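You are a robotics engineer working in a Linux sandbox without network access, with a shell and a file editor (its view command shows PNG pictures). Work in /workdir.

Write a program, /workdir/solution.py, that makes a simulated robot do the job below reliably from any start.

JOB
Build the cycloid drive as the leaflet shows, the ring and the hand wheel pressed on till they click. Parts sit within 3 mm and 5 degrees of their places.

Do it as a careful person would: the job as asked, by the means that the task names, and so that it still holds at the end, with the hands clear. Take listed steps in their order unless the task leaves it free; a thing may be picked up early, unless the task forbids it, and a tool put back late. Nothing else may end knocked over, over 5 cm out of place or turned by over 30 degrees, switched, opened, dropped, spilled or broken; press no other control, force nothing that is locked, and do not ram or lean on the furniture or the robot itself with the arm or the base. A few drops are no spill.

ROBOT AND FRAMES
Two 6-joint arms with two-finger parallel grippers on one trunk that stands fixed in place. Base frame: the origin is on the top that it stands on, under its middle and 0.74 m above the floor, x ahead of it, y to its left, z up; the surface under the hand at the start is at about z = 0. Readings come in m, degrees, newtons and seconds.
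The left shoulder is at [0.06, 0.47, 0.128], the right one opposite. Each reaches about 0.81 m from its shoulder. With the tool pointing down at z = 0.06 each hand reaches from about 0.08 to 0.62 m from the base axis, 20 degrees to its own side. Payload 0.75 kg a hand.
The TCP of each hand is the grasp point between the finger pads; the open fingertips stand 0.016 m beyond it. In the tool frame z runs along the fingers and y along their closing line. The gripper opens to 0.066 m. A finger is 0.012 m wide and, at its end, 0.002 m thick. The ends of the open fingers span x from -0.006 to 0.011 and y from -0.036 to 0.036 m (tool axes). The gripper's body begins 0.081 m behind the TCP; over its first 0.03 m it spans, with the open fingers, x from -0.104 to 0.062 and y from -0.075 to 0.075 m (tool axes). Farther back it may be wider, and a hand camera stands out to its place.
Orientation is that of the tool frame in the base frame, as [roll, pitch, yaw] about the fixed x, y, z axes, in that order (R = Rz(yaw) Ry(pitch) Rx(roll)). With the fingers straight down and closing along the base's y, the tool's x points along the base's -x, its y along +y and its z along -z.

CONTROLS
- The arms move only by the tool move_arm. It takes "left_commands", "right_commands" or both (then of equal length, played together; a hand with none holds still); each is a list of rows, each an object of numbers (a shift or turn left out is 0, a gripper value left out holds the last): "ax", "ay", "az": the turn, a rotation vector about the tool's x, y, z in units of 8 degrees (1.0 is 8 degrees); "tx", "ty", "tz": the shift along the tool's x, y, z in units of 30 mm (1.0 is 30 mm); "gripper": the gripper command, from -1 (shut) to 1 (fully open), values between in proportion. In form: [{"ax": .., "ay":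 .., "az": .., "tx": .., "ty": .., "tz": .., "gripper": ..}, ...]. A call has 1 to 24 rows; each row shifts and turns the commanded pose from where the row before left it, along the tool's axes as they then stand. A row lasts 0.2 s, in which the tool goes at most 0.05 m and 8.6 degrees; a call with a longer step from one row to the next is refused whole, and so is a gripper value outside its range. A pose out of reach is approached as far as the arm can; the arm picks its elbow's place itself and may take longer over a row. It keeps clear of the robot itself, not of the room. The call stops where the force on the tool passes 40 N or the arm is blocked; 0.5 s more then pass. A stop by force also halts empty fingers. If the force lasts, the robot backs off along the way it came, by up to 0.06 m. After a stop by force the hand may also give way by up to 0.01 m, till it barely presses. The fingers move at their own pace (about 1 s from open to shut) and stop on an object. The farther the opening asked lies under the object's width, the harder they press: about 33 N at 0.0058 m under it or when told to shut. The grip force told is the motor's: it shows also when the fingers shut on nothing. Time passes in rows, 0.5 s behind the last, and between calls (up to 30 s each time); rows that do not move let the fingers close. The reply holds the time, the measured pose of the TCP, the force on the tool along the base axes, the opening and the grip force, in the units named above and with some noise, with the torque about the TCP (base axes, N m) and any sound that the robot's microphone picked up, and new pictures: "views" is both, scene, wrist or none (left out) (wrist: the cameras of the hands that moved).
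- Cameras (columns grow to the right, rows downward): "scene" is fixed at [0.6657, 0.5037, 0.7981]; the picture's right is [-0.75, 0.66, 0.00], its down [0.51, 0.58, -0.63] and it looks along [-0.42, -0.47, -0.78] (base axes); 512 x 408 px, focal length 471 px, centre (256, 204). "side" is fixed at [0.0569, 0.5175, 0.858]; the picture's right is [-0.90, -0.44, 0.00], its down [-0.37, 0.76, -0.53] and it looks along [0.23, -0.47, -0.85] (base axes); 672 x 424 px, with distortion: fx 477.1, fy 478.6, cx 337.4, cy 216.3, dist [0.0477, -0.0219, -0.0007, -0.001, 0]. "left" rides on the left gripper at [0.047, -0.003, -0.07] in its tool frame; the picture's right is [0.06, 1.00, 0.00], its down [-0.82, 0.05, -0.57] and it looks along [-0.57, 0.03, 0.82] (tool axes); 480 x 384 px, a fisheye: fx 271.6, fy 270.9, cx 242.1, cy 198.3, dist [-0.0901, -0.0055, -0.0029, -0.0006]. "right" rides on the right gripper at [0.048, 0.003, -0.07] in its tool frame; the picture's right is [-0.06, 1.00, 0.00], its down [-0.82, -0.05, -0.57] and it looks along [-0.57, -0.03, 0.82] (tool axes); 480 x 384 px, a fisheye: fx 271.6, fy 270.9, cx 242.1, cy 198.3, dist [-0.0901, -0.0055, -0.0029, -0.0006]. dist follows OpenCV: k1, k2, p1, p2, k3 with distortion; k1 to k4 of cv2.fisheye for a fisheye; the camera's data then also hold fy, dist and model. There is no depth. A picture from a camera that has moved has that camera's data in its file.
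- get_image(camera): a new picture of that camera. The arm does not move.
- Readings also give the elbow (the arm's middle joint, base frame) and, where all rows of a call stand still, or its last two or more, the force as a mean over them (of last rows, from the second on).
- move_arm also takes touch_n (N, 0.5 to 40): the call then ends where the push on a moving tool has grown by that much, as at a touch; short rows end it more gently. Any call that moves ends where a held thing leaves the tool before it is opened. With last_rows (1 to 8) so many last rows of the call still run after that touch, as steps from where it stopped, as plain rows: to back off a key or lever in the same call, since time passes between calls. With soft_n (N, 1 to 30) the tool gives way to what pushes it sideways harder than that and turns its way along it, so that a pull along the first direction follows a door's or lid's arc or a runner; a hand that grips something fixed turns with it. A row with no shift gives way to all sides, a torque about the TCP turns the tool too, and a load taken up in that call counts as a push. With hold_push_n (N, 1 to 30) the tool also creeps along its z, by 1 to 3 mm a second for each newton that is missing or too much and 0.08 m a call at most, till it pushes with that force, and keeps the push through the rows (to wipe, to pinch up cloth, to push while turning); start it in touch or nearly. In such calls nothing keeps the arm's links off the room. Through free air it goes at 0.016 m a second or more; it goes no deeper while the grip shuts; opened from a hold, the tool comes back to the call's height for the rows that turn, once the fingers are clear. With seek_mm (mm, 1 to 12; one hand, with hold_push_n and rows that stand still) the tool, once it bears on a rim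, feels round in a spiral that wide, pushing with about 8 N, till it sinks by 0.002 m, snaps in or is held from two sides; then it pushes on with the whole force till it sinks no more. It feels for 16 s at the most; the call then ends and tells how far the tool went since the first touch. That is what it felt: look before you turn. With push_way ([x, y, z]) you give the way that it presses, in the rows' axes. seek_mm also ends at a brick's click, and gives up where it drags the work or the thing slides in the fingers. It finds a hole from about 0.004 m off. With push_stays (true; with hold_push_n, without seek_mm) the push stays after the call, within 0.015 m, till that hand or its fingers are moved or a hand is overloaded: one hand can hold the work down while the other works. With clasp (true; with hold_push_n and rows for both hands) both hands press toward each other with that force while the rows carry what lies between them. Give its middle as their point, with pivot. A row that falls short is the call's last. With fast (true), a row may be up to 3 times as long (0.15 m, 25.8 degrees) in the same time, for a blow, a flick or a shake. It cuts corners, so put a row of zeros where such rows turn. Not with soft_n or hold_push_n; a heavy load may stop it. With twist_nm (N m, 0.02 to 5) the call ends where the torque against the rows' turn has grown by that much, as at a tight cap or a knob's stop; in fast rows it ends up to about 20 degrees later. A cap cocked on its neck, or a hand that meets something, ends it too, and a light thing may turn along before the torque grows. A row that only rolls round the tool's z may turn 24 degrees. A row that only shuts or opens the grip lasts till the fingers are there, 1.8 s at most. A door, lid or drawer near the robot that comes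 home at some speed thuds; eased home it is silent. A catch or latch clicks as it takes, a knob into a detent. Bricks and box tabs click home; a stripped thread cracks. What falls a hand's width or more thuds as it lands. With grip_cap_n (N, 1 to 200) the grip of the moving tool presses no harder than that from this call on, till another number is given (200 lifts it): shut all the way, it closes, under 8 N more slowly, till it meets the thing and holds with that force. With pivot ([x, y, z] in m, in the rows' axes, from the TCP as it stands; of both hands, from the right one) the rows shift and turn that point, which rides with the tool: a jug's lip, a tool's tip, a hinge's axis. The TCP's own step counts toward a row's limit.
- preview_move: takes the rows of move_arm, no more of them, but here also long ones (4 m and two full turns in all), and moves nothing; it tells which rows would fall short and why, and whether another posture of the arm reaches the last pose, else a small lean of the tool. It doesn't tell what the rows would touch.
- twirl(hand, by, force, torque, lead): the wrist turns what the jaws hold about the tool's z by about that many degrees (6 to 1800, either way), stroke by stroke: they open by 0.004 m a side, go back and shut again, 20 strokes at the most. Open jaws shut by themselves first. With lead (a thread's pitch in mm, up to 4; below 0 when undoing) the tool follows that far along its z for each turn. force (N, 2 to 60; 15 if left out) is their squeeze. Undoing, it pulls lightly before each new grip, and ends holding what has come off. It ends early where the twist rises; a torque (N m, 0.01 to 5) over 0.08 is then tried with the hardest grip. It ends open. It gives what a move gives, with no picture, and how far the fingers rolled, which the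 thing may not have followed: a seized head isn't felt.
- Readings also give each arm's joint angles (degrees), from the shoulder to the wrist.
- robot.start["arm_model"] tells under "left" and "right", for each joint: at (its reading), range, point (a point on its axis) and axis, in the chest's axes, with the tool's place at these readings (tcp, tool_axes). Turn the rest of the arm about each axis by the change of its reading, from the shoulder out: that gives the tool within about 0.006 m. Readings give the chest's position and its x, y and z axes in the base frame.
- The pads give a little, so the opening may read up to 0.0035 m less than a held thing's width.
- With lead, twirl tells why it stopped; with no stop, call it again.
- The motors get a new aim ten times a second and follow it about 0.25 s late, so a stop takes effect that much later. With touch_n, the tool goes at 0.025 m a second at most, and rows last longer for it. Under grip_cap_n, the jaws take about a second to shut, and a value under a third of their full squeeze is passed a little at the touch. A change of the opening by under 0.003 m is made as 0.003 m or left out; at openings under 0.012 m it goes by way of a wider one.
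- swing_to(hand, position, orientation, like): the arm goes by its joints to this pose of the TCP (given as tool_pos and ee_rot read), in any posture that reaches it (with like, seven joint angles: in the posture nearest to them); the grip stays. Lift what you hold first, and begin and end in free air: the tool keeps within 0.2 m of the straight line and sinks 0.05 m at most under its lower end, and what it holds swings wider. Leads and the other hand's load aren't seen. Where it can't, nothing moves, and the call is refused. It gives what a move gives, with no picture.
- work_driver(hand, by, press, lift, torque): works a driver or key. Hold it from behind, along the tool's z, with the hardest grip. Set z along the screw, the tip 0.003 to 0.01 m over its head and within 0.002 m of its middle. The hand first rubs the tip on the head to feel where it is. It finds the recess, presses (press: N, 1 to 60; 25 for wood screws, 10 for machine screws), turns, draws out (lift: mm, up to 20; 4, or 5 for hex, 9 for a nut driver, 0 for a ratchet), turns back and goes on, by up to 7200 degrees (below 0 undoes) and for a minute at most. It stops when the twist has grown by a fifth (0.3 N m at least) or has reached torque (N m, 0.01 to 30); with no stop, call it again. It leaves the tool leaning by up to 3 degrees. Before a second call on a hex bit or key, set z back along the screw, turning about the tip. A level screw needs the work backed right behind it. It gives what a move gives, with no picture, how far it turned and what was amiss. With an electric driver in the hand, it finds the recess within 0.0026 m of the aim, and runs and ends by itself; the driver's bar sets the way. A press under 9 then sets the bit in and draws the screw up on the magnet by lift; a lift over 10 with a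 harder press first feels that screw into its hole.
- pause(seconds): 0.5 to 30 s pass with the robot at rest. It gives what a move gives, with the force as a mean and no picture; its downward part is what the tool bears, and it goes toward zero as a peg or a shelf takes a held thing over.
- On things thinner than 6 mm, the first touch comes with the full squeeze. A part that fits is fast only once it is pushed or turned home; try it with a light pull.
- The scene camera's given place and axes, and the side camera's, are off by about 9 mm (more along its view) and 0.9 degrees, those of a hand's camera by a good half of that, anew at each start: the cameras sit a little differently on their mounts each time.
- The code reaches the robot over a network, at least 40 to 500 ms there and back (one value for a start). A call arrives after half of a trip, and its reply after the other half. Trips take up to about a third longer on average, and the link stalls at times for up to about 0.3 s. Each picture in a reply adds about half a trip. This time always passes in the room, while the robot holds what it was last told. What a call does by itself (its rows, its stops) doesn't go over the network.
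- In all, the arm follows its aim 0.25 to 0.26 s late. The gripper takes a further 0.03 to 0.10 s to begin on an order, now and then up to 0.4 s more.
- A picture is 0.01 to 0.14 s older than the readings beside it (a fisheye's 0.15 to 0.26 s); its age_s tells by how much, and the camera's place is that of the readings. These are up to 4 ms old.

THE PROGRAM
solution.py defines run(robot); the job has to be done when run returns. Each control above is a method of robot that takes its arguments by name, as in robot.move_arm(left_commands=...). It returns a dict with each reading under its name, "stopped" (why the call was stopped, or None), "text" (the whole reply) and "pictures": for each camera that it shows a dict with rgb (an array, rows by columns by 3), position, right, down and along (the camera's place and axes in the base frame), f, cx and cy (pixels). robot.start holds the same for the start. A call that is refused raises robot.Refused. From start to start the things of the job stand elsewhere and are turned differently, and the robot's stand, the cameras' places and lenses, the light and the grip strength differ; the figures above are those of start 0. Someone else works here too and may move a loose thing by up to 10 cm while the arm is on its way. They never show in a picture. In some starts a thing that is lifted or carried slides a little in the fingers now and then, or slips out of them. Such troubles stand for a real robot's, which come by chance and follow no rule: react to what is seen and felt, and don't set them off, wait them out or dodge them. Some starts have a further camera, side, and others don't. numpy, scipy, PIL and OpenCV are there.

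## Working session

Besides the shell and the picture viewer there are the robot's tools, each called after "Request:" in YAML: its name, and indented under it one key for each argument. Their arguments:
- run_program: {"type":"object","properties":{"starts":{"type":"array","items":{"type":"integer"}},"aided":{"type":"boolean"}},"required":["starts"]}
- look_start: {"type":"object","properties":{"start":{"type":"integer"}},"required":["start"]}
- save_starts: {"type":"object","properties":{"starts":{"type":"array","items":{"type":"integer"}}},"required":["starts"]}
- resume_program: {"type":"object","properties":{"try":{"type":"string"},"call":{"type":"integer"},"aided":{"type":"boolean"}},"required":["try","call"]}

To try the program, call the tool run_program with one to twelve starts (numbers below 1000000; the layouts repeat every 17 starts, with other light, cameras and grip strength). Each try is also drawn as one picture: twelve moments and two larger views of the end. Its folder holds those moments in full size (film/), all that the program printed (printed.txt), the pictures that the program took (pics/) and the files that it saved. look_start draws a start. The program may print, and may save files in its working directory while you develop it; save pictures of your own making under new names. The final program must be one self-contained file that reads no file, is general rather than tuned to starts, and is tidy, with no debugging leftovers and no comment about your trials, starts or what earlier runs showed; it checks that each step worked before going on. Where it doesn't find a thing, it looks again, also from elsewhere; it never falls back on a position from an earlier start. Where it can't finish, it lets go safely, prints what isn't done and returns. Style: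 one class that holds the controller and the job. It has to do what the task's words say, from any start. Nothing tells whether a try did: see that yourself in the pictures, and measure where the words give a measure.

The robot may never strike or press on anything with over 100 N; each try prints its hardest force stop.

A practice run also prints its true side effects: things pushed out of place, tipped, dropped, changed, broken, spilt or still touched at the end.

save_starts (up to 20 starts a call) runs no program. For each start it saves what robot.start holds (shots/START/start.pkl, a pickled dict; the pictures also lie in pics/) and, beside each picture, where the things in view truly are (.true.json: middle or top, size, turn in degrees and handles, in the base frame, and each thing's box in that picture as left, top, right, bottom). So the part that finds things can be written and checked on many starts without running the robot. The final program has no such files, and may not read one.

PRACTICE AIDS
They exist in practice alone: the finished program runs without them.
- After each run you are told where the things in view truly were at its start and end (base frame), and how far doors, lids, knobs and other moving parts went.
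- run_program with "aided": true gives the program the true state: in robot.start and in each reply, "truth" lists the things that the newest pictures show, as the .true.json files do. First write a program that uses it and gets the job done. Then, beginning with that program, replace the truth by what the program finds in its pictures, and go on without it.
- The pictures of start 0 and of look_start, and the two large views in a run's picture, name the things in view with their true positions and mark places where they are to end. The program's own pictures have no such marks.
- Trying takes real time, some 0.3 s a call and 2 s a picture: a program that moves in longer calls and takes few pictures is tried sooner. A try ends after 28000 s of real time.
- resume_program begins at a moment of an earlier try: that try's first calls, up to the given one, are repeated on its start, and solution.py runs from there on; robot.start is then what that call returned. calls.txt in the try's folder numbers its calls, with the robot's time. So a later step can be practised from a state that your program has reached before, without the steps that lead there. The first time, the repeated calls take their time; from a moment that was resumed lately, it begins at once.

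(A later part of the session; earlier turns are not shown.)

```bash
cd /workdir; cat dev/p3_class.py
```

```text
class Trouble(Exception):
    """A step did not work out; the text says how."""


class CycloidBuilder:
    """The controller of both arms and the job."""

    def __init__(self, robot):
        self.robot = robot
        self.arms = []
        for i, hand in enumerate(HANDS):
            start = read_pose(robot.start, hand)
            self.arms.append(Record(
                name=hand, terms=slice(i * ARM_TERMS, (i + 1) * ARM_TERMS), command=start, held=None, parked=False,
                mount=inv(start) @ view_of(robot.start['pictures'][hand]).T, calibrated=False,
                lead=np.c_[np.zeros(6), DEAD_BAND], lead_doubt=np.array([np.diag([b, b / 3]) ** 2 for b in DEAD_BAND])))
        self.heard = ''
        self.note(robot.start)
        # The unknowns of the calibration: both arms' terms, then x, y and yaw of each mark.
        self.first_guess = np.zeros(2 * ARM_TERMS)
        self.first_doubt = np.tile(ARM_DOUBT, 2)
        self.terms = self.first_guess.copy()
        self.doubt = np.diag(self.first_doubt ** 2)
        self.sightings = []
        self.leaflet = None
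        self.base = None
        self.loose = []         # parts on the table
        self.built = []         # parts on the base, with their poses in its frame

    # ------------------------------------------------------------ calibration

    def tool(self, arm, q=None):
        """The true pose of the tool at these joint readings."""
        q = arm.q if q is None else q
        return chain(arm.name, q + misreading(arm.name, q) @ self.terms[arm.terms][:12])[0]

    def mount(self, arm):
        return arm.mount @ twist(self.terms[arm.terms][12:])

    def aim(self, arm, T):
        """The joint readings at which the tool truly has this pose."""
        q = joints_for(arm.name, T)
        return q - misreading(arm.name, q - self.terms[arm.terms][:6]) @ self.terms[arm.terms][:12]

    def new_mark(self, T, height, level_doubt, yaw_doubt):
        """Adds a thing that stands still near T to the unknowns."""
        mark = Record(terms=slice(len(self.terms), len(self.terms) + 3), height=height)
        place, doubt = [T[0, 3], T[1, 3], yaw_of(T)], np.array([level_doubt, level_doubt, yaw_doubt])
        self.terms, self.first_guess = np.r_[self.terms, place], np.r_[self.first_guess, place]
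        self.first_doubt = np.r_[self.first_doubt, doubt]
        self.doubt = np.pad(self.doubt, (0, 3))
        self.doubt[mark.terms, mark.terms] = np.diag(doubt ** 2)
        return mark

    def expect(self, arm, q, mark):
        """Pose of a mark (None: the tool) in the camera's frame, and how it depends on the unknowns."""
        errors = misreading(arm.name, q)
        q = q + errors @ self.terms[arm.terms][:12]
        tool = chain(arm.name, q)[0]
        camera = tool @ self.mount(arm)
        T = tool if mark is None else flat(*self.terms[mark.terms], mark.height)
        J = np.zeros((6, len(self.terms)))
        own, axes = J[:, arm.terms], camera[:3, :3]
        own[:3, 12:15], own[3:, 15:] = -axes, -axes
        own[:3, 15:] = -np.cross(axes.T, T[:3, 3] - camera[:3, 3]).T
        if mark is not None:
            own[:, :12] = -joint_effects(arm.name, q, T[:3, 3]) @ errors
            J[[0, 1, 5], mark.terms] = np.eye(3)
        return inv(camera) @ T, np.kron(np.eye(2), T[:3, :3].T) @ J

    def learn(self, view, mark, fit, rounds=1, unturned=False):
        """Adds a fit to the sightings; if unturned, without what it says about the thing's yaw."""
        doubt = spread(0.1, 0.1, 0.08, 0.08) if mark is None else UNMODELLED + unturned * spread(0.5, 2, 1, 1000)
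        self.sightings.append((view.arm, view.q, mark, sighting(fit, doubt)))
        if unturned:
            self.sightings[-1][3].T = fit.T @ flat(yaw=self.terms[mark.terms][2] - yaw_of(view.T @ fit.T))
            self.sightings[-1][3].rest *= 0
        self.solve(rounds)
        self.place_view(view)

    def solve(self, rounds):
        """Solves for all unknowns from all sightings, giving little weight to those that disagree."""
        for _ in range(rounds):
            rows, misses = [], []
            for arm, q, mark, seen in self.sightings:
                T, J = self.expect(arm, q, mark)
                miss = seen.root @ untwist(inv(seen.T) @ T) + seen.rest
                weight = 1 / np.sqrt(1 + miss @ miss / 20) if seen.settled else 1
                rows.append(weight * seen.root @ J)
                misses.append(weight * miss)
                seen.settled = True
            J, stiffness = np.vstack(rows), 1 / self.first_doubt ** 2
            self.doubt = np.linalg.inv(J.T @ J + np.diag(stiffness))
            self.terms -= self.doubt @ (J.T @ np.concatenate(misses) + stiffness * (self.terms - self.first_guess))

    def place_view(self, view):
        view.mount = self.mount(view.arm)
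        view.T = self.tool(view.arm, view.q) @ view.mount
        return view

    def calibrate_mount(self, arm):
        """Finds where the camera sits on the hand from the outline of the open fingers."""
        view = self.look(arm)
        edges, guess = finger_edges(view.gap), inv(view.mount)
        shifts = lattice(*[np.arange(-13.5, 14, 1.5) * MM] * 3)
        guess = guess @ pose(shifts[edge_scores(view, edges, guess, shifts, 2.5).argmax()])
        fit = fit_pose(view, lambda T: edges, guess, spread(5, 5, 0.6, 0.6), (10, 6, 4, 3, 2, 2))
        if fit.share > 0.6:
            self.learn(view, None, fit, rounds=3)
        return fit.share > 0.6

    def calibrate(self, arm):
        """Looks at the base from many sides, which shows how the arm's joints are misread."""
        tours = zip(np.linspace(-150, 150, 9), (0, 18, -18) * 3, (0.19, 0.16, 0.22) * 3)
        good = 0
        for roll, side, distance in sorted(tours, key=lambda tour: tour[0] * -np.sign(arm.q[5] + 1e-9)):
            T = self.viewpoint(arm, self.base.T[:3, 3], distance, roll * DEG, side * DEG)
            if T is not None:
                self.travel(arm, T, FULL_GAP)
                view = self.look(arm)
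                good += self.measure(view, self.base) or self.rediscover(view, self.base)
        if good < 4:
            raise Trouble(f'the {arm.name} camera hardly sees the base')
        arm.calibrated = True

    # ------------------------------------------------------------ moving

    def note(self, reply):
        for arm in self.arms:
            arm.q = joints_for(arm.name, read_pose(reply, arm.name))
            arm.gap, arm.squeeze = reply[arm.name + '_finger_gap'], reply[arm.name + '_finger_force']
        self.heard += reply.get('text', '')

    def send(self, arm, rows, **options):
        reply = self.robot.move_arm(**{arm.name + '_commands': rows}, **options)
        self.note(reply)
        if reply['stopped']:
            self.lose_track(arm)
        return reply

    def lose_track(self, arm):
        """After the robot has moved its own aim, counts it from where the arm stands."""
        arm.command = chain(arm.name, arm.q + arm.lead[:, 0])[0]
        arm.lead_doubt[:, 0, 0] += DEAD_BAND ** 2

    def drive(self, arm, goals, speed=0.04, gap=None, free=True):
        """Moves through joint goals. The command leads each joint by its friction, then eases off so
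        that nothing creeps. What the joints miss in free air corrects the lead."""
        path = [arm.q]
        for goal in goals:
            poses = [chain(arm.name, q)[0] for q in np.linspace(path[-1], goal, 5)]
            steps = np.array([untwist(inv(A) @ B) for A, B in zip(poses, poses[1:])]).reshape(4, 2, 3)
            count = int(np.ceil((4 * np.linalg.norm(steps, axis=2) / [speed, 7.5 * DEG]).max() + 1e-9))
            shares = np.arange(1, count + 1) / count
            path += list(path[-1] + (np.r_[shares[:-1], 1 - 0.3 / count, 1] if count > 2 else shares)[:, None] * (goal - path[-1]))
        ways = np.sign(np.diff(path, axis=0)) * (abs(np.diff(path, axis=0)) > 1e-5)
        bias, band = arm.lead.T
        commands = list(path[1:] + bias + ways * band)
        commands += [commands[-1], commands[-1], path[-1] + bias]
        rows = []
        for q in commands:
            start, end = arm.command, chain(arm.name, q)[0]
            step = untwist(inv(start) @ end)
            count = int(max(np.linalg.norm(step[:3]) / 0.048, np.linalg.norm(step[3:]) / (8.4 * DEG))) + 1
            poses = [start @ twist(step * i / count) for i in range(count + 1)]
            rows += [row_between(A, B) for A, B in zip(poses, poses[1:])]
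            arm.command = end
        if gap is not None:
            rows[0]['gripper'] = min(2 * gap / FULL_GAP - 1, 1.)
        for i in range(0, len(rows), 24):
            reply = self.send(arm, rows[i:i + 24])
            if reply['stopped']:
                raise Trouble(f'the {arm.name} arm was stopped: {reply["stopped"]}')
        if free:
            travelled = np.linalg.norm((path[-1] - path[0])[1:5]) + 0.3 * np.linalg.norm(path[-1] - path[0])
            for lead, doubt, way, miss, usual in zip(arm.lead, arm.lead_doubt, ways[-1], path[-1] - arm.q, DEAD_BAND):
                doubt += np.diag([(usual + 0.3 * DEG) * (travelled + 0.04), usual * (0.2 * travelled + 0.03)]) ** 2
                if way:
                    gain = doubt @ [1, way] / ([1, way] @ doubt @ [1, way] + (0.04 * DEG + 0.08 * usual) ** 2)
                    lead += gain * miss
                    lead[1] = np.clip(lead[1], 0.3 * usual, 2.5 * usual)
                    doubt -= np.outer(gain, [1, way] @ doubt)

    def nearest(self, arm, T, point, height=0.):
        """Joints that bring a point of the tool to its place at pose T, and what it misses now. The heavy
        joints can't make small steps well: where it will do they stay, and the wrist makes up for them."""
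        goal = self.aim(arm, T)
        effects = joint_effects(arm.name, joints_for(arm.name, T), carry(T, point))
        miss = effects @ (goal - arm.q)
        for staying in ([0, 1, 2], [0, 2], [0]):
            change = np.zeros(6)
            change[staying] = (arm.q - goal)[staying]
            change[3:] = -np.linalg.solve(effects[[0, 1, 5], 3:], (effects @ change)[[0, 1, 5]])
            left = effects @ change
            if abs(left[2]) < max(height, 0.6 * MM) and np.linalg.norm(left[3:]) < 0.6 * DEG:
                return goal + change, miss
        return goal, miss

    def settle(self, arm, T, point=TIP, level=0.3 * MM, height=1.2 * MM, tries=7):
        """Brings a point of the tool to its place at pose T, as closely as asked."""
        for _ in range(tries):
            goal, miss = self.nearest(arm, T, point, height)
            if np.hypot(*miss[:2]) < level and abs(miss[2]) < height and np.linalg.norm(miss[3:]) < 0.8 * DEG:
                return True
            self.drive(arm, [goal], speed=0.015)
        return False

    def grip(self, arm, gap, force=200):
        self.send(arm, [{'gripper': min(2 * gap / FULL_GAP - 1, 1.)}], grip_cap_n=force)

    def clearance(self, arm, T, gap, spared=()):
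        """The least room round the hand and its load at this pose, less a margin for the bulky part."""
        fine = finger_points(gap)
        if arm.held:
            rim = np.c_[round_of(10, arm.held.kind.radius * MM), np.zeros(10)]
            fine = np.vstack([fine, carry(arm.held.in_hand, rim)])
        points = carry(T, np.vstack([HAND_BULK, fine]))
        margin = np.r_[np.full(len(HAND_BULK), 0.012), np.zeros(len(fine))]
        room = np.where(margin > 0, points[:, 2], 1.)
        room = np.minimum(room, (np.linalg.norm(points[:, None] - POST[:, :3], axis=2) - POST[:, 3]).min(1))
        if self.leaflet is not None:
            room = np.minimum(room, behind_leaflet(carry(inv(self.leaflet), points)).max(1) - 0.004)
        posts = [(*SHOULDER[hand][:2], 0.105, 0.06) for hand in HANDS]
        posts += [(*thing.T[:2, 3], thing.kind.radius * MM, thing.T[2, 3] + thing.kind.height * MM)
                  for thing in self.loose if not any(thing is other for other in spared)]
        if self.base is not None:
            outside = (abs(carry(inv(self.base.T), points)[:, :2]) - 0.062).max(1)
            tops = [PIN_TOP * MM] + [part.seat[2, 3] + part.kind.height * MM for part in self.built]
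            off_base = np.minimum(np.maximum(outside, points[:, 2] - PLATE * MM), np.maximum(
                np.linalg.norm(points[:, :2] - self.base.T[:2, 3], axis=1) - 0.055, points[:, 2] - max(tops)))
            working = any(self.base is other for other in spared)
            room = np.minimum(room, np.where(working & (margin == 0), 1., off_base))
        posts = np.array(posts)
        beside = np.linalg.norm(points[:, None, :2] - posts[:, :2], axis=2) - posts[:, 2]
        return (np.minimum(room, np.maximum(beside, points[:, 2:] - posts[:, 3]).min(1)) - margin).min()

    def strain(self, arm, T, gap, spared=(), least=0.001):
        """What a pose costs: infinite if it is out of reach or hits something, else the less the roomier."""
        stretch = np.linalg.norm(wrist_of(arm.name, T))
        if stretch > REACH:
            return np.inf
        q = self.aim(arm, T)
        slack = np.minimum(q - JOINT_LOW, JOINT_HIGH - q).min()
        room = self.clearance(arm, T, gap, spared) - least if slack > 0 else 0
        if room <= 0:
            return np.inf
        return (3 * ramp(stretch, REACH - 0.035, REACH) ** 2 + 2 * ramp(-slack, -12 * DEG, 0)
                + 6 * ramp(-room, -0.015, 0) ** 2 + ramp(-room, -0.04, 0))

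    def aloft(self, arm, q, height, radius):
        """The joints with the tool at least that high and drawn in to that distance from the shoulder."""
        T = self.tool(arm, q)
        T[2, 3] = max(T[2, 3], height)
        wrist = wrist_of(arm.name, T)
        radius = min(radius, np.sqrt(max((REACH - 0.005) ** 2 - wrist[2] ** 2, 0.04)))
        T[:2, 3] -= wrist[:2] * max(0, 1 - radius / np.hypot(*wrist[:2]))
        return self.aim(arm, T)

    def travel(self, arm, T, gap=None):
        """Takes the hand through free air to a pose, with the other arm out of the way."""
        for other in self.arms:
            if other is not arm:
                self.park(other)
        arm.parked = False
        self.fly(arm, self.aim(arm, T), gap)

    def fly(self, arm, goal, gap=None):
        def room(q):
            return self.clearance(arm, self.tool(arm, q), max(arm.gap, gap or 0))

        enough = min(room(arm.q), room(goal), 0.02 if arm.calibrated else 0.04) - 0.003
        routes = [[goal]] + [[self.aloft(arm, q, height, radius) for q in (arm.q, goal)] + [goal]
                             for radius, height in product((1, 0.4, 0.3), (0.12, 0.2, 0.3))]
        rooms = []
        for route in routes:
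            rooms.append(min(room(q) for a, b in zip([arm.q] + route, route) for q in np.linspace(a, b, 14)))
            if rooms[-1] >= enough:
                break
        self.drive(arm, routes[int(np.argmax(rooms))], gap=gap)

    def station(self, arm, bearing, radius, height=0.25, lean=10 * DEG, roll=0.):
        """A pose high over the table, at a bearing from straight ahead toward the other arm."""
        yaw = bearing * (1 if arm.name == 'right' else -1)
        return flat(*SHOULDER[arm.name][:2], yaw) @ pose((radius, 0, height), (0, -lean, 0)) @ DOWN @ flat(yaw=roll)

    def park(self, arm):
        if not arm.parked:
            self.fly(arm, self.aim(arm, self.station(arm, 0, 0.24, 0.22, 0)))
            arm.parked = True

    def viewpoint(self, arm, target, distance, roll, side=0.):
        """A safe pose with about this roll of the hand, from which the camera has the target in plain sight."""
        to_target = target - SHOULDER[arm.name]
        sight = self.mount(arm)[:3, 3] + distance * np.array([-0.26, 0, 0.966])
        best, least = None, np.inf
        for lean, turn in product(np.arange(-10, 41, 10) * DEG, (0, -20 * DEG, 20 * DEG)):
            T = (pose(target, (0, 0, np.arctan2(to_target[1], to_target[0]))) @ pose(turn=(side, -lean, 0))
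                 @ DOWN @ flat(yaw=roll + turn) @ pose(-sight))
            cost = self.strain(arm, T, FULL_GAP, least=0.01 if arm.calibrated else 0.025) + 2 * abs(lean) + 2 * abs(turn)
            if cost < least:
                best, least = T, cost
        return best

    # ------------------------------------------------------------ seeing

    def look(self, arm):
        reply = self.send(arm, [{'tx': 0.}], views='wrist')
        view = view_of(reply['pictures'][arm.name])
        view.hand, view.arm, view.q, view.gap = arm.name, arm, arm.q, arm.gap
        return self.place_view(view)

    def outline(self, view, thing):
        """The outline of a thing in a view, less what the parts on the base and in the hand hide."""
        others = []
        if thing is self.base:
            others = [(part.kind.shape, part.seat, True) for part in self.built]
        elif any(thing is part for part in self.built):
            base = inv(view.T) @ self.base.T
            others = [(part.kind.shape, base @ part.seat, False) for part in self.built if part is not thing]
            others.append((BASE.shape, base, False))
        if view.arm.held and view.arm.held is not thing:
            others.append((view.arm.held.kind.shape, inv(view.mount) @ view.arm.held.in_hand, False))
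        return outline_in(view, thing.kind.shape, others)

    def measure(self, view, thing):
        """Refines the pose of a thing that stands where its mark has it. Tells whether it was there."""
        guess, J = self.expect(view.arm, view.q, thing.mark)
        doubt = J @ self.doubt @ J.T + UNMODELLED
        unsure = np.sqrt(np.trace(doubt[:3, :3]) + doubt[5, 5] * (thing.kind.radius * MM) ** 2)
        span = np.clip(2 * unsure * view.f[0] / np.linalg.norm(guess[:3, 3]), 4, 16)
        fit = fit_pose(view, self.outline(view, thing), guess, doubt, np.geomspace(span, 2, 5))
        return self.accept(view, thing, fit, thing.mark)

    def accept(self, view, thing, fit, mark):
        if fit is None or fit.share < 0.6:
            return False
        self.learn(view, mark, fit, rounds=1 if view.arm.calibrated else 4)
        thing.mark, thing.T = mark, view.T @ fit.T
        return True

    def recognise(self, view, thing, x, y):
        """The best fit of a thing near a place, however it is turned."""
        kind, outline = thing.kind, self.outline(view, thing)
        period = TURN / 4 if kind is BASE else kind.period
        count = int(period * kind.radius / 4.5) + 1
        guess = inv(view.T) @ flat(x, y, yaw_of(thing.T), thing.foot)
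        found = search(view, outline, guess, 12 * MM, (np.arange(count) - count // 2) * period / count)
        found = found[:8 if kind.name == 'cam' else 1]
        if kind is BASE:
            found = [T @ flat(yaw=i * period) for T in found for i in range(4)]
        doubt = spread(4, 1.5, 0.4, 20 if period else 0.1) if view.arm.calibrated else spread(8, 12, 4, 8)
        span = max(4, (3 if view.arm.calibrated else 7) * MM * view.f[0] / np.linalg.norm(guess[:3, 3]))
        fits = [fit_pose(view, outline, T, doubt, np.geomspace(span, 2, 6)) for T in found]
        return max(filter(None, fits), key=lambda fit: fit.share, default=None)

    def rediscover(self, view, thing, reach=0.13):
        """Searches the view for a thing that is not where it was."""
        area = thing.T[:2, 3] + [[-reach], [reach]]
        for _, x, y in spots(view, thing.kind, area, self.leaflet)[:3]:
            fit = self.recognise(view, thing, x, y)
            if fit and fit.share > 0.65:
                return self.accept(view, thing, fit, self.new_mark(view.T @ fit.T, thing.foot, 0.05, 0.3))
        return False

    def survey(self, arm):
        """Pictures of the arm's half of the table from high up."""
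        views = []
        for bearing, radius in ((55, 0.42), (80, 0.42), (110, 0.22), (75, 0.22), (40, 0.17), (20, 0.3)):
            self.travel(arm, self.station(arm, bearing * DEG, radius), FULL_GAP)
            views.append(self.look(arm))
        return views

    def find_base(self, views):
        base = Record(kind=BASE, T=flat(), foot=0., mark=None)
        found = [(*row, view) for view in views for row in spots(view, BASE, TABLE, self.leaflet)[:1]]
        self.base = base
        fits = [(self.recognise(view, base, x, y), view) for _, x, y, view in sorted(found, key=lambda row: -row[0])[:4]]
        fits = sorted((entry for entry in fits if entry[0]), key=lambda entry: -entry[0].good.sum() * entry[0].share)
        for fit, view in fits:
            if self.accept(view, base, fit, self.new_mark(view.T @ fit.T, 0., 0.1, 0.3)):
                return
        self.base = None
        raise Trouble('the base is not in sight')

    def take_stock(self, views):
        """Lists the loose parts that the views show. Those seen by both arms tie the arms' frames together."""
        self.loose = []
        for kind in list(KINDS.values())[1:]:
            groups = []
            for view in views:
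                for score, x, y in spots(self.place_view(view), kind, TABLE, self.leaflet):
                    if score < 0.55 or (abs(carry(inv(self.base.T), [x, y, 0])[:2]) < 0.062).all():
                        continue
                    thing = Record(kind=kind, T=flat(x, y), foot=kind.lies * MM, mark=None)
                    fit = self.recognise(view, thing, x, y)
                    if fit and fit.share > 0.55:
                        seen = Record(thing=thing, view=view, fit=fit, score=score * fit.share)
                        thing.T = view.T @ fit.T
                        group = next((group for group in groups if apart(group[0].thing.T, thing.T) < 0.02), None)
                        groups.append([seen]) if group is None else group.append(seen)
            groups.sort(key=lambda group: -sum(seen.score ** 3 for seen in group))
            for group in groups[:7 if kind.name == 'roller' else 1]:
                group.sort(key=lambda seen: seen.score)
                thing = group[-1].thing
                thing.score = group[-1].score
                mark = self.new_mark(thing.T, thing.foot, 0.05, 0.3)
                for seen in group:
                    if seen.score > 0.7:
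                        self.learn(seen.view, mark, seen.fit, rounds=0, unturned=True)
                thing.mark = mark
                self.loose.append(thing)
        self.solve(2)
        for thing in self.loose + [self.base]:
            thing.T = flat(*self.terms[thing.mark.terms], thing.foot)

    def get_ready(self):
        for arm in self.arms:
            self.calibrate_mount(arm)
        views = [view for arm in self.arms for view in self.survey(arm)]
        self.leaflet = find_leaflet(views)
        self.find_base(views)
        for arm in self.arms[::-1]:
            self.calibrate(arm)
        self.leaflet = find_leaflet([self.place_view(view) for view in views])
        self.take_stock(views)
```

```bash
cd /workdir; cat dev/p4_job.py; cat dev/hooks.py; cat dev/build.py; cat dev/e2.py
```

```text
    # ------------------------------------------------------------ planning

    def hover(self, thing_height, T):
        """The pose over T from which a hand can come down or go off."""
        return raised(T, thing_height * MM + 0.035)

    def costs(self, arm, kind, T, lean, spared, rise):
        """For each hold, what it costs to have the part at T and that much higher."""
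        gap, found = (kind.width + kind.play) * MM, []
        for hold in kind.holds:
            low = T @ grasp(hold, lean)
            cost = self.strain(arm, low, gap, spared)
            found.append(cost if cost == np.inf else cost + self.strain(arm, raised(low, rise), gap, spared))
        return np.array(found)

    def transfer(self, things, targets, spared=()):
        """The cheapest way for one arm to take one of the things, all of a kind, to one of the poses."""
        kind, best = things[0].kind, Record(cost=np.inf)
        yaws = np.array(kind.holds)[:, 3]
        turns = yaws[:, None] - yaws
        misfit = np.where(abs(wrap(turns, kind.period)) < 1e-3, 0, np.inf) if kind.period else 0 * turns
        for arm, lean in product(self.arms, LEANS):
            extra = (lean / (10 * DEG)) ** 2 + 0.5 * arm.parked
            if extra >= best.cost:
                continue
            takes = np.array([self.costs(arm, kind, thing.T, lean, [thing], 0.045) for thing in things])
            if takes.min() == np.inf:
                continue
            puts = np.array([self.costs(arm, kind, T, lean, [*things, *spared], 0.05) for T in targets])
            total = extra + takes.min(0)[:, None] + puts.min(0) + misfit
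            take, put = np.unravel_index(total.argmin(), total.shape)
            if total[take, put] < best.cost:
                best = Record(cost=total[take, put], arm=arm, thing=things[takes[:, take].argmin()], turn=turns[take, put],
                              target=puts[:, put].argmin(), grasp=grasp(kind.holds[put], lean))
        return best

    def seats(self, kind):
        """The free places for this kind of part, in the base's frame."""
        x, z = np.array(kind.seat) * MM
        places = [flat(px * MM, py * MM, 0, z) for px, py in PINS] if kind.name == 'roller' else [flat(x, 0, 0, z)]
        return [seat for seat in places if all(part.kind is not kind or apart(part.seat, seat) > 0.01 for part in self.built)]

    # ------------------------------------------------------------ taking a part

    def sight(self, arm, thing, anew=False):
        """Looks at a thing and updates its pose. Anew: it may have shifted since it was last seen."""
        view = self.look(arm)
        if anew:
            thing.mark = self.new_mark(thing.T, thing.foot, 3 * MM, 3 * DEG)
        return self.measure(view, thing) or self.rediscover(view, thing)

    def pick(self, plan):
        """Takes a part as planned. Tells whether it did; if the part has moved, a new plan is needed."""
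        arm, thing, kind = plan.arm, plan.thing, plan.thing.kind
        planned = thing.T = thing.T @ flat(yaw=plan.turn)
        above = kind.height * MM - carry(plan.grasp, TIP)[2]
        self.travel(arm, raised(thing.T @ plan.grasp, max(above + 0.03, 0.045)), FULL_GAP)
        if not self.rediscover(self.look(arm), thing, 0.13):
            raise Trouble(f'the {kind.name} is not where it was')
        if apart(thing.T, planned) > 0.012 or abs(wrap(yaw_of(thing.T) - yaw_of(planned))) > 12 * DEG:
            return False
        self.settle(arm, raised(thing.T @ plan.grasp, above + 0.007), level=1.5 * MM, height=2.5 * MM)
        if not self.sight(arm, thing) or apart(thing.T, planned) > 0.012:
            return False
        self.grip(arm, (kind.width + kind.play) * MM)
        self.settle(arm, raised(thing.T @ plan.grasp, above + 0.002), level=0.6 * MM, height=1.5 * MM)
        self.settle(arm, thing.T @ plan.grasp, level=0.6 * MM, height=0.8 * MM, tries=4)
        self.sight(arm, thing)
        self.grip(arm, 0)
        thing.in_hand = inv(self.tool(arm)) @ thing.T
        thing.in_hand[1, 3] -= (carry(thing.in_hand, carry(plan.grasp, TIP)))[1]
        arm.held = thing
        self.loose = [other for other in self.loose if other is not thing]
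        self.check_hold(self.look(arm))
        self.drive(arm, [self.aim(arm, raised(self.tool(arm), 0.045))], speed=0.015)
        return self.check_hold(self.look(arm))

    def check_hold(self, view):
        """Measures how the part sits between the fingers."""
        thing = view.arm.held
        outline = outline_in(view, getattr(thing.kind, 'held', thing.kind.shape))
        fit = fit_pose(view, outline, inv(view.mount) @ thing.in_hand,
                       spread(0.8, 0.5, 1.5, 2 if thing.kind.period else 0.1), (7, 5, 3, 2, 2))
        self.record(view, thing, fit, 'held')
        if fit is None or fit.share < 0.55:
            return False
        thing.in_hand = view.mount @ fit.T
        return True

    # ------------------------------------------------------------ putting a part in

    def holding_at(self, arm, seat, height, x=None):
        """The tool's pose that has the held part's foot at this height over its seat on the base."""
        over = flat(seat[0, 3] if x is None else x, seat[1, 3], yaw_of(seat), height)
        return self.base.T @ over @ inv(arm.held.in_hand)

    def foot_height(self, arm):
        return (inv(self.base.T) @ self.tool(arm) @ arm.held.in_hand)[2, 3]

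    def lower(self, arm, seat, height, x=None):
        """Lowers the held part in short steps till its foot is at this height or it bears on something."""
        for _ in range(12):
            before = self.foot_height(arm)
            aim = max(height, before - 0.006)
            goal, _ = self.nearest(arm, self.holding_at(arm, seat, aim, x), arm.held.in_hand[:3, 3])
            self.drive(arm, [goal], speed=0.006, free=False)
            now = self.foot_height(arm)
            self.say('    lower aim %.1f' % (aim * 1e3), show(inv(self.base.T @ seat) @ self.tool(arm) @ arm.held.in_hand), 'z %.1f' % (now * 1e3), self.robot.last[arm.name + '_force'])
            if now < height + 1.2 * MM or before - now < 0.3 * (before - aim):
                break
        return self.foot_height(arm)

    def insert(self, arm, seat):
        thing, kind = arm.held, arm.held.kind
        top = max([PIN_TOP * MM] + [part.seat[2, 3] + part.kind.height * MM for part in self.built])
        self.travel(arm, self.holding_at(arm, seat, top + 0.014))
        self.base.mark = self.new_mark(self.base.T, 0., 3 * MM, 2 * DEG)
        for gate, x in kind.gates:
            gate, x = gate * MM, seat[0, 3] + (x - kind.seat[0]) * MM
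            for rise, level in ((0.009, 1 * MM), (0.003, 0.25 * MM)) if gate == kind.gates[0][0] * MM else ((0.003, 0.3 * MM),):
                view = self.look(arm)
                self.check_hold(view)
                if not (self.measure(view, self.base) or self.rediscover(view, self.base)):
                    self.say('base not seen')
                self.settle(arm, self.holding_at(arm, seat, gate + rise, x), thing.in_hand[:3, 3], level=level)
            view = self.look(arm)
            self.check_hold(view)
            self.measure(view, self.base)
            self.settle(arm, self.holding_at(arm, seat, gate + 0.003, x), thing.in_hand[:3, 3], level=0.25 * MM)
            if self.lower(arm, seat, gate - 0.004, x) > gate - 0.002:
                self.say('STUCK at gate', gate)
                self.look(arm)
                return False
        self.lower(arm, seat, seat[2, 3] - 0.002)
        view = self.look(arm)
        self.check_hold(view)
        self.measure(view, self.base)
        return True

    def let_go(self, arm):
        thing = arm.held
        thing.T = self.tool(arm) @ thing.in_hand
        self.grip(arm, (thing.kind.width + 0.6 * thing.kind.play) * MM)
        arm.held = None
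        self.drive(arm, [self.aim(arm, raised(self.tool(arm), height)) for height in (0.015, 0.05)], speed=0.012)
        return thing


# ================= dev only
import pickle, time, traceback, base64, zlib
np.set_printoptions(precision=2, suppress=True, linewidth=200)
NAMES={'drive base':'base','roller':'roller','eccentric cam':'cam','cam bearing':'bearing','lobed disc':'disc','output flange':'flange','pin ring':'ring','hand wheel':'wheel'}
LOG=open('log.txt','w'); VIEWS=[]; FITS=[]; MOVES=[]
def log(*a): print(*a,file=LOG,flush=True)
def show(T): return '%s yaw %.1f tilt %.1f'%((T[:3,3]*1e3).round(1),yaw_of(T)/DEG,tilt_of(T)/DEG)
_fit=fit_pose
def fit_pose(view,outline,guess,cov,spans):
    f=_fit(view,outline,guess,cov,spans)
    if f is not None: f.guess=guess; f.cov=cov
    return f
class Counting:
    def __init__(s,robot): s.robot=robot; s.start=robot.start; s.Refused=robot.Refused; s.n=0; s.truth={}; s.t=0
    def __getattr__(s,name):
        def call(**kw):
            s.n+=1; r=getattr(s.robot,name)(**kw); s.t=r.get('time_s',s.t); s.last=r
            if r.get('truth'): s.truth=r['truth']
            if r.get('stopped'): log('  STOPPED',s.n,r['stopped'])
            for l in r['text'].split('\n'):
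                if any(w in l.lower() for w in('sound','click','thud','heard')): log('  HEARD',s.n,l[:200])
            return r
        return call
class Dev(CycloidBuilder):
    def __init__(s,robot): super().__init__(Counting(robot)); s.t0=time.time()
    def say(s,*a): log('[%d %.0fs]'%(s.robot.n,s.robot.t),*a)
    def true(s,name,T=None):
        c=[t for t in s.robot.truth if NAMES.get(t['name'])==name]
        if not c: return ''
        t=min(c,key=lambda t:0 if T is None else np.linalg.norm(np.array(t['centre'][:2])-T[:2,3]))
        return 'TRUE %s yaw %s tilt %s'%(np.array([*t['centre'][:2],t['foot_top_z'][0]])*1e3,t['yaw'],t['tilt'])
    def look(s,arm):
        v=super().look(arm); v.id=len(VIEWS)
        VIEWS.append(dict(rgb=cv2.imencode('.png',v.rgb.astype(np.uint8))[1],f=v.f,c=v.c,dist=v.dist,hand=v.hand,q=v.q,gap=v.gap,T=v.T,mount=v.mount,call=s.robot.n,truth=s.robot.truth))
        return v
    def record(s,view,thing,fit,tag):
        if fit is None: s.say('  fit',tag,thing.kind.name,'v%d'%view.id,None); return
        FITS.append(dict(view=view.id,name=thing.kind.name,tag=tag,T=fit.T,edges=fit.edges.astype(np.float32),good=fit.good,guess=fit.guess,cov=fit.cov))
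        s.say('  fit#%d'%(len(FITS)-1),tag,thing.kind.name,'v%d'%view.id,'%.2f/%d'%(fit.share,len(fit.good)),'d',untwist(inv(fit.guess)@fit.T)/np.repeat([MM,DEG],3),show(view.T@fit.T),s.true(thing.kind.name,view.T@fit.T))
    def accept(s,view,thing,fit,mark):
        s.record(view,thing,fit,'acc'); return super().accept(view,thing,fit,mark)
    def drive(s,arm,goals,*a,**k):
        q0=arm.q; lead=arm.lead.copy()
        try: return super().drive(arm,goals,*a,**k)
        finally: MOVES.append((s.robot.n,arm.name,q0,goals[-1],arm.q,lead,k.get('free',True),s.robot.last[arm.name+'_force'],s.robot.last[arm.name+'_wrist_torque']))
    def settle(s,arm,T,point=TIP,*a,**k):
        n=s.robot.n; ok=super().settle(arm,T,point,*a,**k)
        s.say('  settle',ok,s.robot.n-n,(carry(s.tool(arm),point)-carry(T,point))*1e3,untwist(s.tool(arm)@inv(T))[3:]/DEG); return ok
    def report(s):
        for a in s.arms: s.say(a.name,'off',s.terms[a.terms][:6]/DEG,'sag',s.terms[a.terms][6:12]/DEG,'mount',s.terms[a.terms][12:]/np.repeat([MM,DEG],3),'lead',(a.lead/DEG).T.ravel())
        s.say('leaflet',show(s.leaflet),'base',show(s.base.T))
        for t in s.loose: s.say(t.kind.name,show(t.T),'%.2f'%getattr(t,'score',0))
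    def checkpoint(s):
        things=[s.base]+s.loose+s.built+[a.held for a in s.arms if a.held]
        for t in things: t.kind=t.kind.name
        pickle.dump({k:v for k,v in vars(s).items() if k not in('robot','heard','views')},open('state_%d.pkl'%s.robot.n,'wb'))
        for t in things: t.kind=KINDS[t.kind]
        s.say('CHECKPOINT')
    def restore(s,blob):
        vars(s).update(pickle.loads(zlib.decompress(base64.b64decode(blob))))
        for t in [s.base]+s.loose+s.built+[a.held for a in s.arms if a.held]: t.kind=KINDS[t.kind]
        s.note(s.robot.start)
def run(robot):
    d=Dev(robot)
    try:
        if STATE: d.restore(STATE)
        experiment(d)
    except Exception: log(traceback.format_exc()); print(traceback.format_exc()[-600:])
    finally:
        pickle.dump((VIEWS,FITS,MOVES),open('dev.pkl','wb')); print('calls',d.robot.n,'t',d.robot.t,'real',round(time.time()-d.t0),'cpu',round(time.process_time()))
import sys,zlib,base64,glob
src=''.join(open(f).read() for f in sorted(glob.glob('/workdir/dev/p[0-9]_*.py')))
if len(sys.argv)>1:
    state=base64.b64encode(zlib.compress(open(sys.argv[2],'rb').read())).decode() if len(sys.argv)>2 else ''
    src+=open('/workdir/dev/hooks.py').read()+f'STATE={state!r}\n'+open(sys.argv[1]).read()
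compile(src,'solution.py','exec'); open('/workdir/solution.py','w').write(src); print(len(src.split('\n')),'lines')
def experiment(d):
    if not STATE: d.get_ready(); d.report(); d.checkpoint()
    for name in ['roller']*7+['cam','bearing','disc','flange']:
        kind=KINDS[name]
        if not d.seats(kind): continue
        for i in range(3):
            seats=d.seats(kind); things=[t for t in d.loose if t.kind is kind]
            plan=d.transfer(things,[d.base.T@s for s in seats],[d.base])
            if plan.cost==np.inf: d.say('NO PLAN',name); break
            d.say('PLAN',name,plan.arm.name,'%.1f'%plan.cost,show(plan.thing.T),'lean %.0f'%(180-tilt_of(plan.grasp)/DEG),'seat',plan.target)
            if d.pick(plan) or plan.arm.held: break
        if plan.cost==np.inf: continue
        arm=plan.arm; d.say('gap',arm.gap,arm.squeeze); seat=seats[plan.target]
        ok=d.insert(arm,seat) or d.insert(arm,seat)
        if not ok: d.checkpoint(); return
        t=d.let_go(arm); t.seat=seat; d.built.append(t); d.grip(arm,FULL_GAP); d.sight(arm,d.base,True); d.say('DONE',name,d.true(name,d.base.T@seat)); d.checkpoint()
```

```bash
cd /workdir; ls runs runs/010_start1 | head -60; cat dev/lg.sh dev/lib.py dev/sf.py dev/mv.py; cat dev/survey.txt | head -40
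```

```text
runs:
002_start1
003_start3
004_start1
005_start1
006_start3
007_start0
007_start13
008_start19
008_start20
008_start24
009_start0
009_start5
010_start1
010_start6

runs/010_start1:
calls.txt
dev.pkl
film
film.png
log.txt
pics
printed.txt
solution.py
state_103.pkl
state_170.pkl
state_221.pkl
state_273.pkl
state_322.pkl
state_357.pkl
state_424.pkl
state_478.pkl
state_545.pkl
state_59.pkl
state_629.pkl
#!/bin/bash
# lg.sh run from_call to_call [grep -v pattern]
awk -v a=$2 -v b=$3 '/^\[/{n=substr($1,2)+0} n>=a&&n<=b' /workdir/runs/$1*/log.txt | grep -vE "${4:-^$}" | sed -E 's/  +/ /g; s/\[ /[/g; s/ yaw / y/g; s/ tilt / t/g; s/ [0-9]+s\]/]/' | cut -c1-${5:-170}
import pickle,json,glob,sys,time
exec(open('/workdir/dev/p1_tools.py').read()+open('/workdir/dev/p2_parts.py').read())
np.set_printoptions(precision=3,suppress=True,linewidth=170)
NAMES={'drive base':'base','roller':'roller','eccentric cam':'cam','cam bearing':'bearing','lobed disc':'disc','output flange':'flange','pin ring':'ring','hand wheel':'wheel','leaflet':'leaflet'}
def truth_of(s):
    out={}
    for f in glob.glob(f'/workdir/shots/{s%17}/pics/*.true.json'):
        for t in json.load(open(f))['things']:
            if t['name'] in NAMES: out[(NAMES[t['name']],tuple(t['centre']))]=t
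    return out
def paint(v,edges=None,T=None,good=None,sc=2,im=None):
    if im is None: im=cv2.resize((255*(v.rgb[...,::-1]/255)**0.75).astype(np.uint8),None,fx=sc,fy=sc,interpolation=cv2.INTER_CUBIC)
    if edges is not None:
        for k,p in enumerate((project(v,carry(T,edges[:,:3]))+0.5)*sc-0.5): cv2.circle(im,tuple(np.round(p*16).astype(int)),13,(0,0,255) if good is None or good[k] else (255,255,0),-1,cv2.LINE_AA,4)
    return im
def crop(im,v,T,sc,size,z=0.):
    c=(project(v,carry(T,np.array([0,0,z])))*sc).astype(int); p=cv2.copyMakeBorder(im,size,size,size,size,0); c=np.clip(c,0,np.array(im.shape[1::-1]))
    return p[c[1]+size//2:c[1]+size//2+size,c[0]+size//2:c[0]+size//2+size].copy()
def sheet(ims,cols,path='/workdir/dev/g.png'):
    ims=list(ims)
    while len(ims)%cols: ims.append(np.zeros_like(ims[0]))
    cv2.imwrite(path,np.vstack([np.hstack(ims[i:i+cols]) for i in range(0,len(ims),cols)]))
def load(run):
    V,F,M=pickle.load(open(glob.glob(f'/workdir/runs/{run}')[0]+'/dev.pkl','rb')); return V,F,M
def mkview(d):
    v=Record(**d); v.rgb=cv2.imdecode(d['rgb'],1).astype(np.float32); v.fisheye=True; v.colours=None; return v
# show fits: run, filter expression on (i,f), scale, size, cols [, raw]
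import sys; sys.path.insert(0,'dev')
from lib import *
V,F,M=load(sys.argv[1]); sc=float(sys.argv[3]); size=int(sys.argv[4]); ims=[]
for i,f in enumerate(F):
    if eval(sys.argv[2],dict(i=i,**f)):
        v=mkview(V[f['view']]); im=paint(v,None if len(sys.argv)>6 else f['edges'].astype(float),f['T'],f['good'],sc)
        im=crop(im,v,f['T'],sc,size,KINDS[f['name']].height*MM/2) if size else im
        im=cv2.rotate(im,cv2.ROTATE_180); cv2.putText(im,f"{i} {f['tag']} {f['good'].mean():.2f}",(3,14),0,.45,(0,255,255),1); ims.append(im)
sheet(ims,int(sys.argv[5]))
import sys; sys.path.insert(0,'dev')
from lib import *
np.set_printoptions(precision=2,suppress=True,linewidth=200,formatter={'float':lambda x:'%5.2f'%x})
V,F,M=load(sys.argv[1])
for n,h,q0,g,q1,lead,free,f,t in M:
    if int(sys.argv[2])<=n<=int(sys.argv[3]):
        way=np.sign(g-q0)*(abs(g-q0)>1e-5)
        print(n,h[0],'ask',np.clip((g-q0)/DEG,-9,9),'err',(q1-g)/DEG,'bias',lead[:5,0]/DEG,'band',lead[:5,1]/DEG)
== start 0 {'scene': ([0.67, 0.5, 0.8], (408, 512), 470.6), 'side': ([0.06, 0.52, 0.86], (424, 672), 477.1)}
  L [0.4177, 0.3079, 0.2341] [179.7, -0.5, -180.0] R [0.3383, -0.105, 0.2111] [-179.4, -0.4, 180.0] [0.0001, 0.0002, 0.1282] [0.06, 0.47, 0.0]
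    cam bearing [0.435, -0.204, 0.005] [0.032, 0.032, 0.01] 92.0 0
    disc rest [0.307, -0.164, 0.005] [0.056, 0.036, 0.009] -91.0 0
    drive base [0.311, -0.031, 0.018] [0.124, 0.124, 0.036] -90.0 0
    eccentric cam [0.195, -0.019, 0.021] [0.019, 0.019, 0.042] -109.0 0
    hand wheel [0.169, -0.104, 0.009] [0.039, 0.039, 0.018] -59.0 0
    lobed disc [0.307, -0.164, 0.014] [0.073, 0.08, 0.01] -91.0 0
    output flange [0.289, -0.262, 0.014] [0.059, 0.053, 0.027] -60.0 0
    pin ring [0.391, 0.237, 0.012] [0.108, 0.108, 0.006] -89.0 0
    ring rest [0.391, 0.237, 0.005] [0.094, 0.06, 0.009] -89.0 0
    roller [0.167, 0.177, 0.009] [0.016, 0.016, 0.018] 124.0 0
    roller [0.201, 0.416, 0.009] [0.016, 0.016, 0.018] -153.0 0
    roller [0.266, 0.173, 0.009] [0.016, 0.016, 0.018] 79.0 0
    roller [0.3, 0.369, 0.009] [0.016, 0.016, 0.018] 10.0 0
    roller [0.372, 0.067, 0.009] [0.016, 0.016, 0.018] 159.0 0
    roller [0.407, -0.006, 0.009] [0.016, 0.016, 0.018] -19.0 0
    roller [0.516, 0.262, 0.009] [0.016, 0.016, 0.018] 80.0 0
== start 1 {'scene': ([-0.33, 0.39, 0.84], (408, 512), 445.2), 'side': ([-0.22, -0.19, 1.35], (424, 672), 563.1)}
  L [0.2897, 0.3021, 0.3208] [179.7, -0.3, 180.0] R [0.289, -0.0195, 0.2111] [-179.3, -0.5, -179.9] [-0.0001, -0.0002, 0.1279] [0.06, 0.47, 0.0]
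    cam bearing [0.115, 0.064, 0.005] [0.032, 0.032, 0.01] -158.0 0
    disc rest [0.224, -0.196, 0.005] [0.056, 0.036, 0.009] -108.0 0
    drive base [0.278, -0.018, 0.018] [0.124, 0.124, 0.036] 51.0 0
    eccentric cam [0.355, -0.241, 0.021] [0.019, 0.019, 0.042] 163.0 0
    hand wheel [0.147, -0.014, 0.009] [0.039, 0.039, 0.018] 117.0 0
    leaflet [0.488, -0.081, 0.133] [0.42, 0.193, 0.265] -90.0 0
    lobed disc [0.224, -0.196, 0.014] [0.073, 0.08, 0.01] -108.0 0
    output flange [-0.051, -0.3, 0.014] [0.059, 0.053, 0.027] 45.0 0
    pin ring [0.233, 0.194, 0.012] [0.108, 0.108, 0.006] -86.0 0
    roller [-0.025, 0.327, 0.009] [0.016, 0.016, 0.018] -63.0 0
    roller [0.04, 0.304, 0.009] [0.016, 0.016, 0.018] 176.0 0
    roller [0.081, -0.118, 0.009] [0.016, 0.016, 0.018] -47.0 0
    roller [0.109, -0.188, 0.009] [0.016, 0.016, 0.018] 3.0 0
    roller [0.122, 0.142, 0.009] [0.016, 0.016, 0.018] -126.0 0
    roller [0.257, 0.309, 0.009] [0.016, 0.016, 0.018] -53.0 0
    roller [0.347, 0.108, 0.009] [0.016, 0.016, 0.018] -60.0 0
== start 2 {'scene': ([-0.37, 0.56, 0.62], (408, 512), 529.5), 'side': ([-0.1, -0.08, 1.07], (424, 672), 570.0)}
  L [0.3603, 0.2132, 0.2132] [179.5, -0.5, 180.0] R [0.2693, -0.1078, 0.2708] [-179.4, -0.4, 180.0] [0.0001, 0.0, 0.128] [0.06, 0.47, 0.0]
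    cam bearing [0.341, -0.289, 0.005] [0.032, 0.032, 0.01] 69.0 0
    disc rest [0.359, -0.167, 0.005] [0.056, 0.036, 0.009] -59.0 0
```

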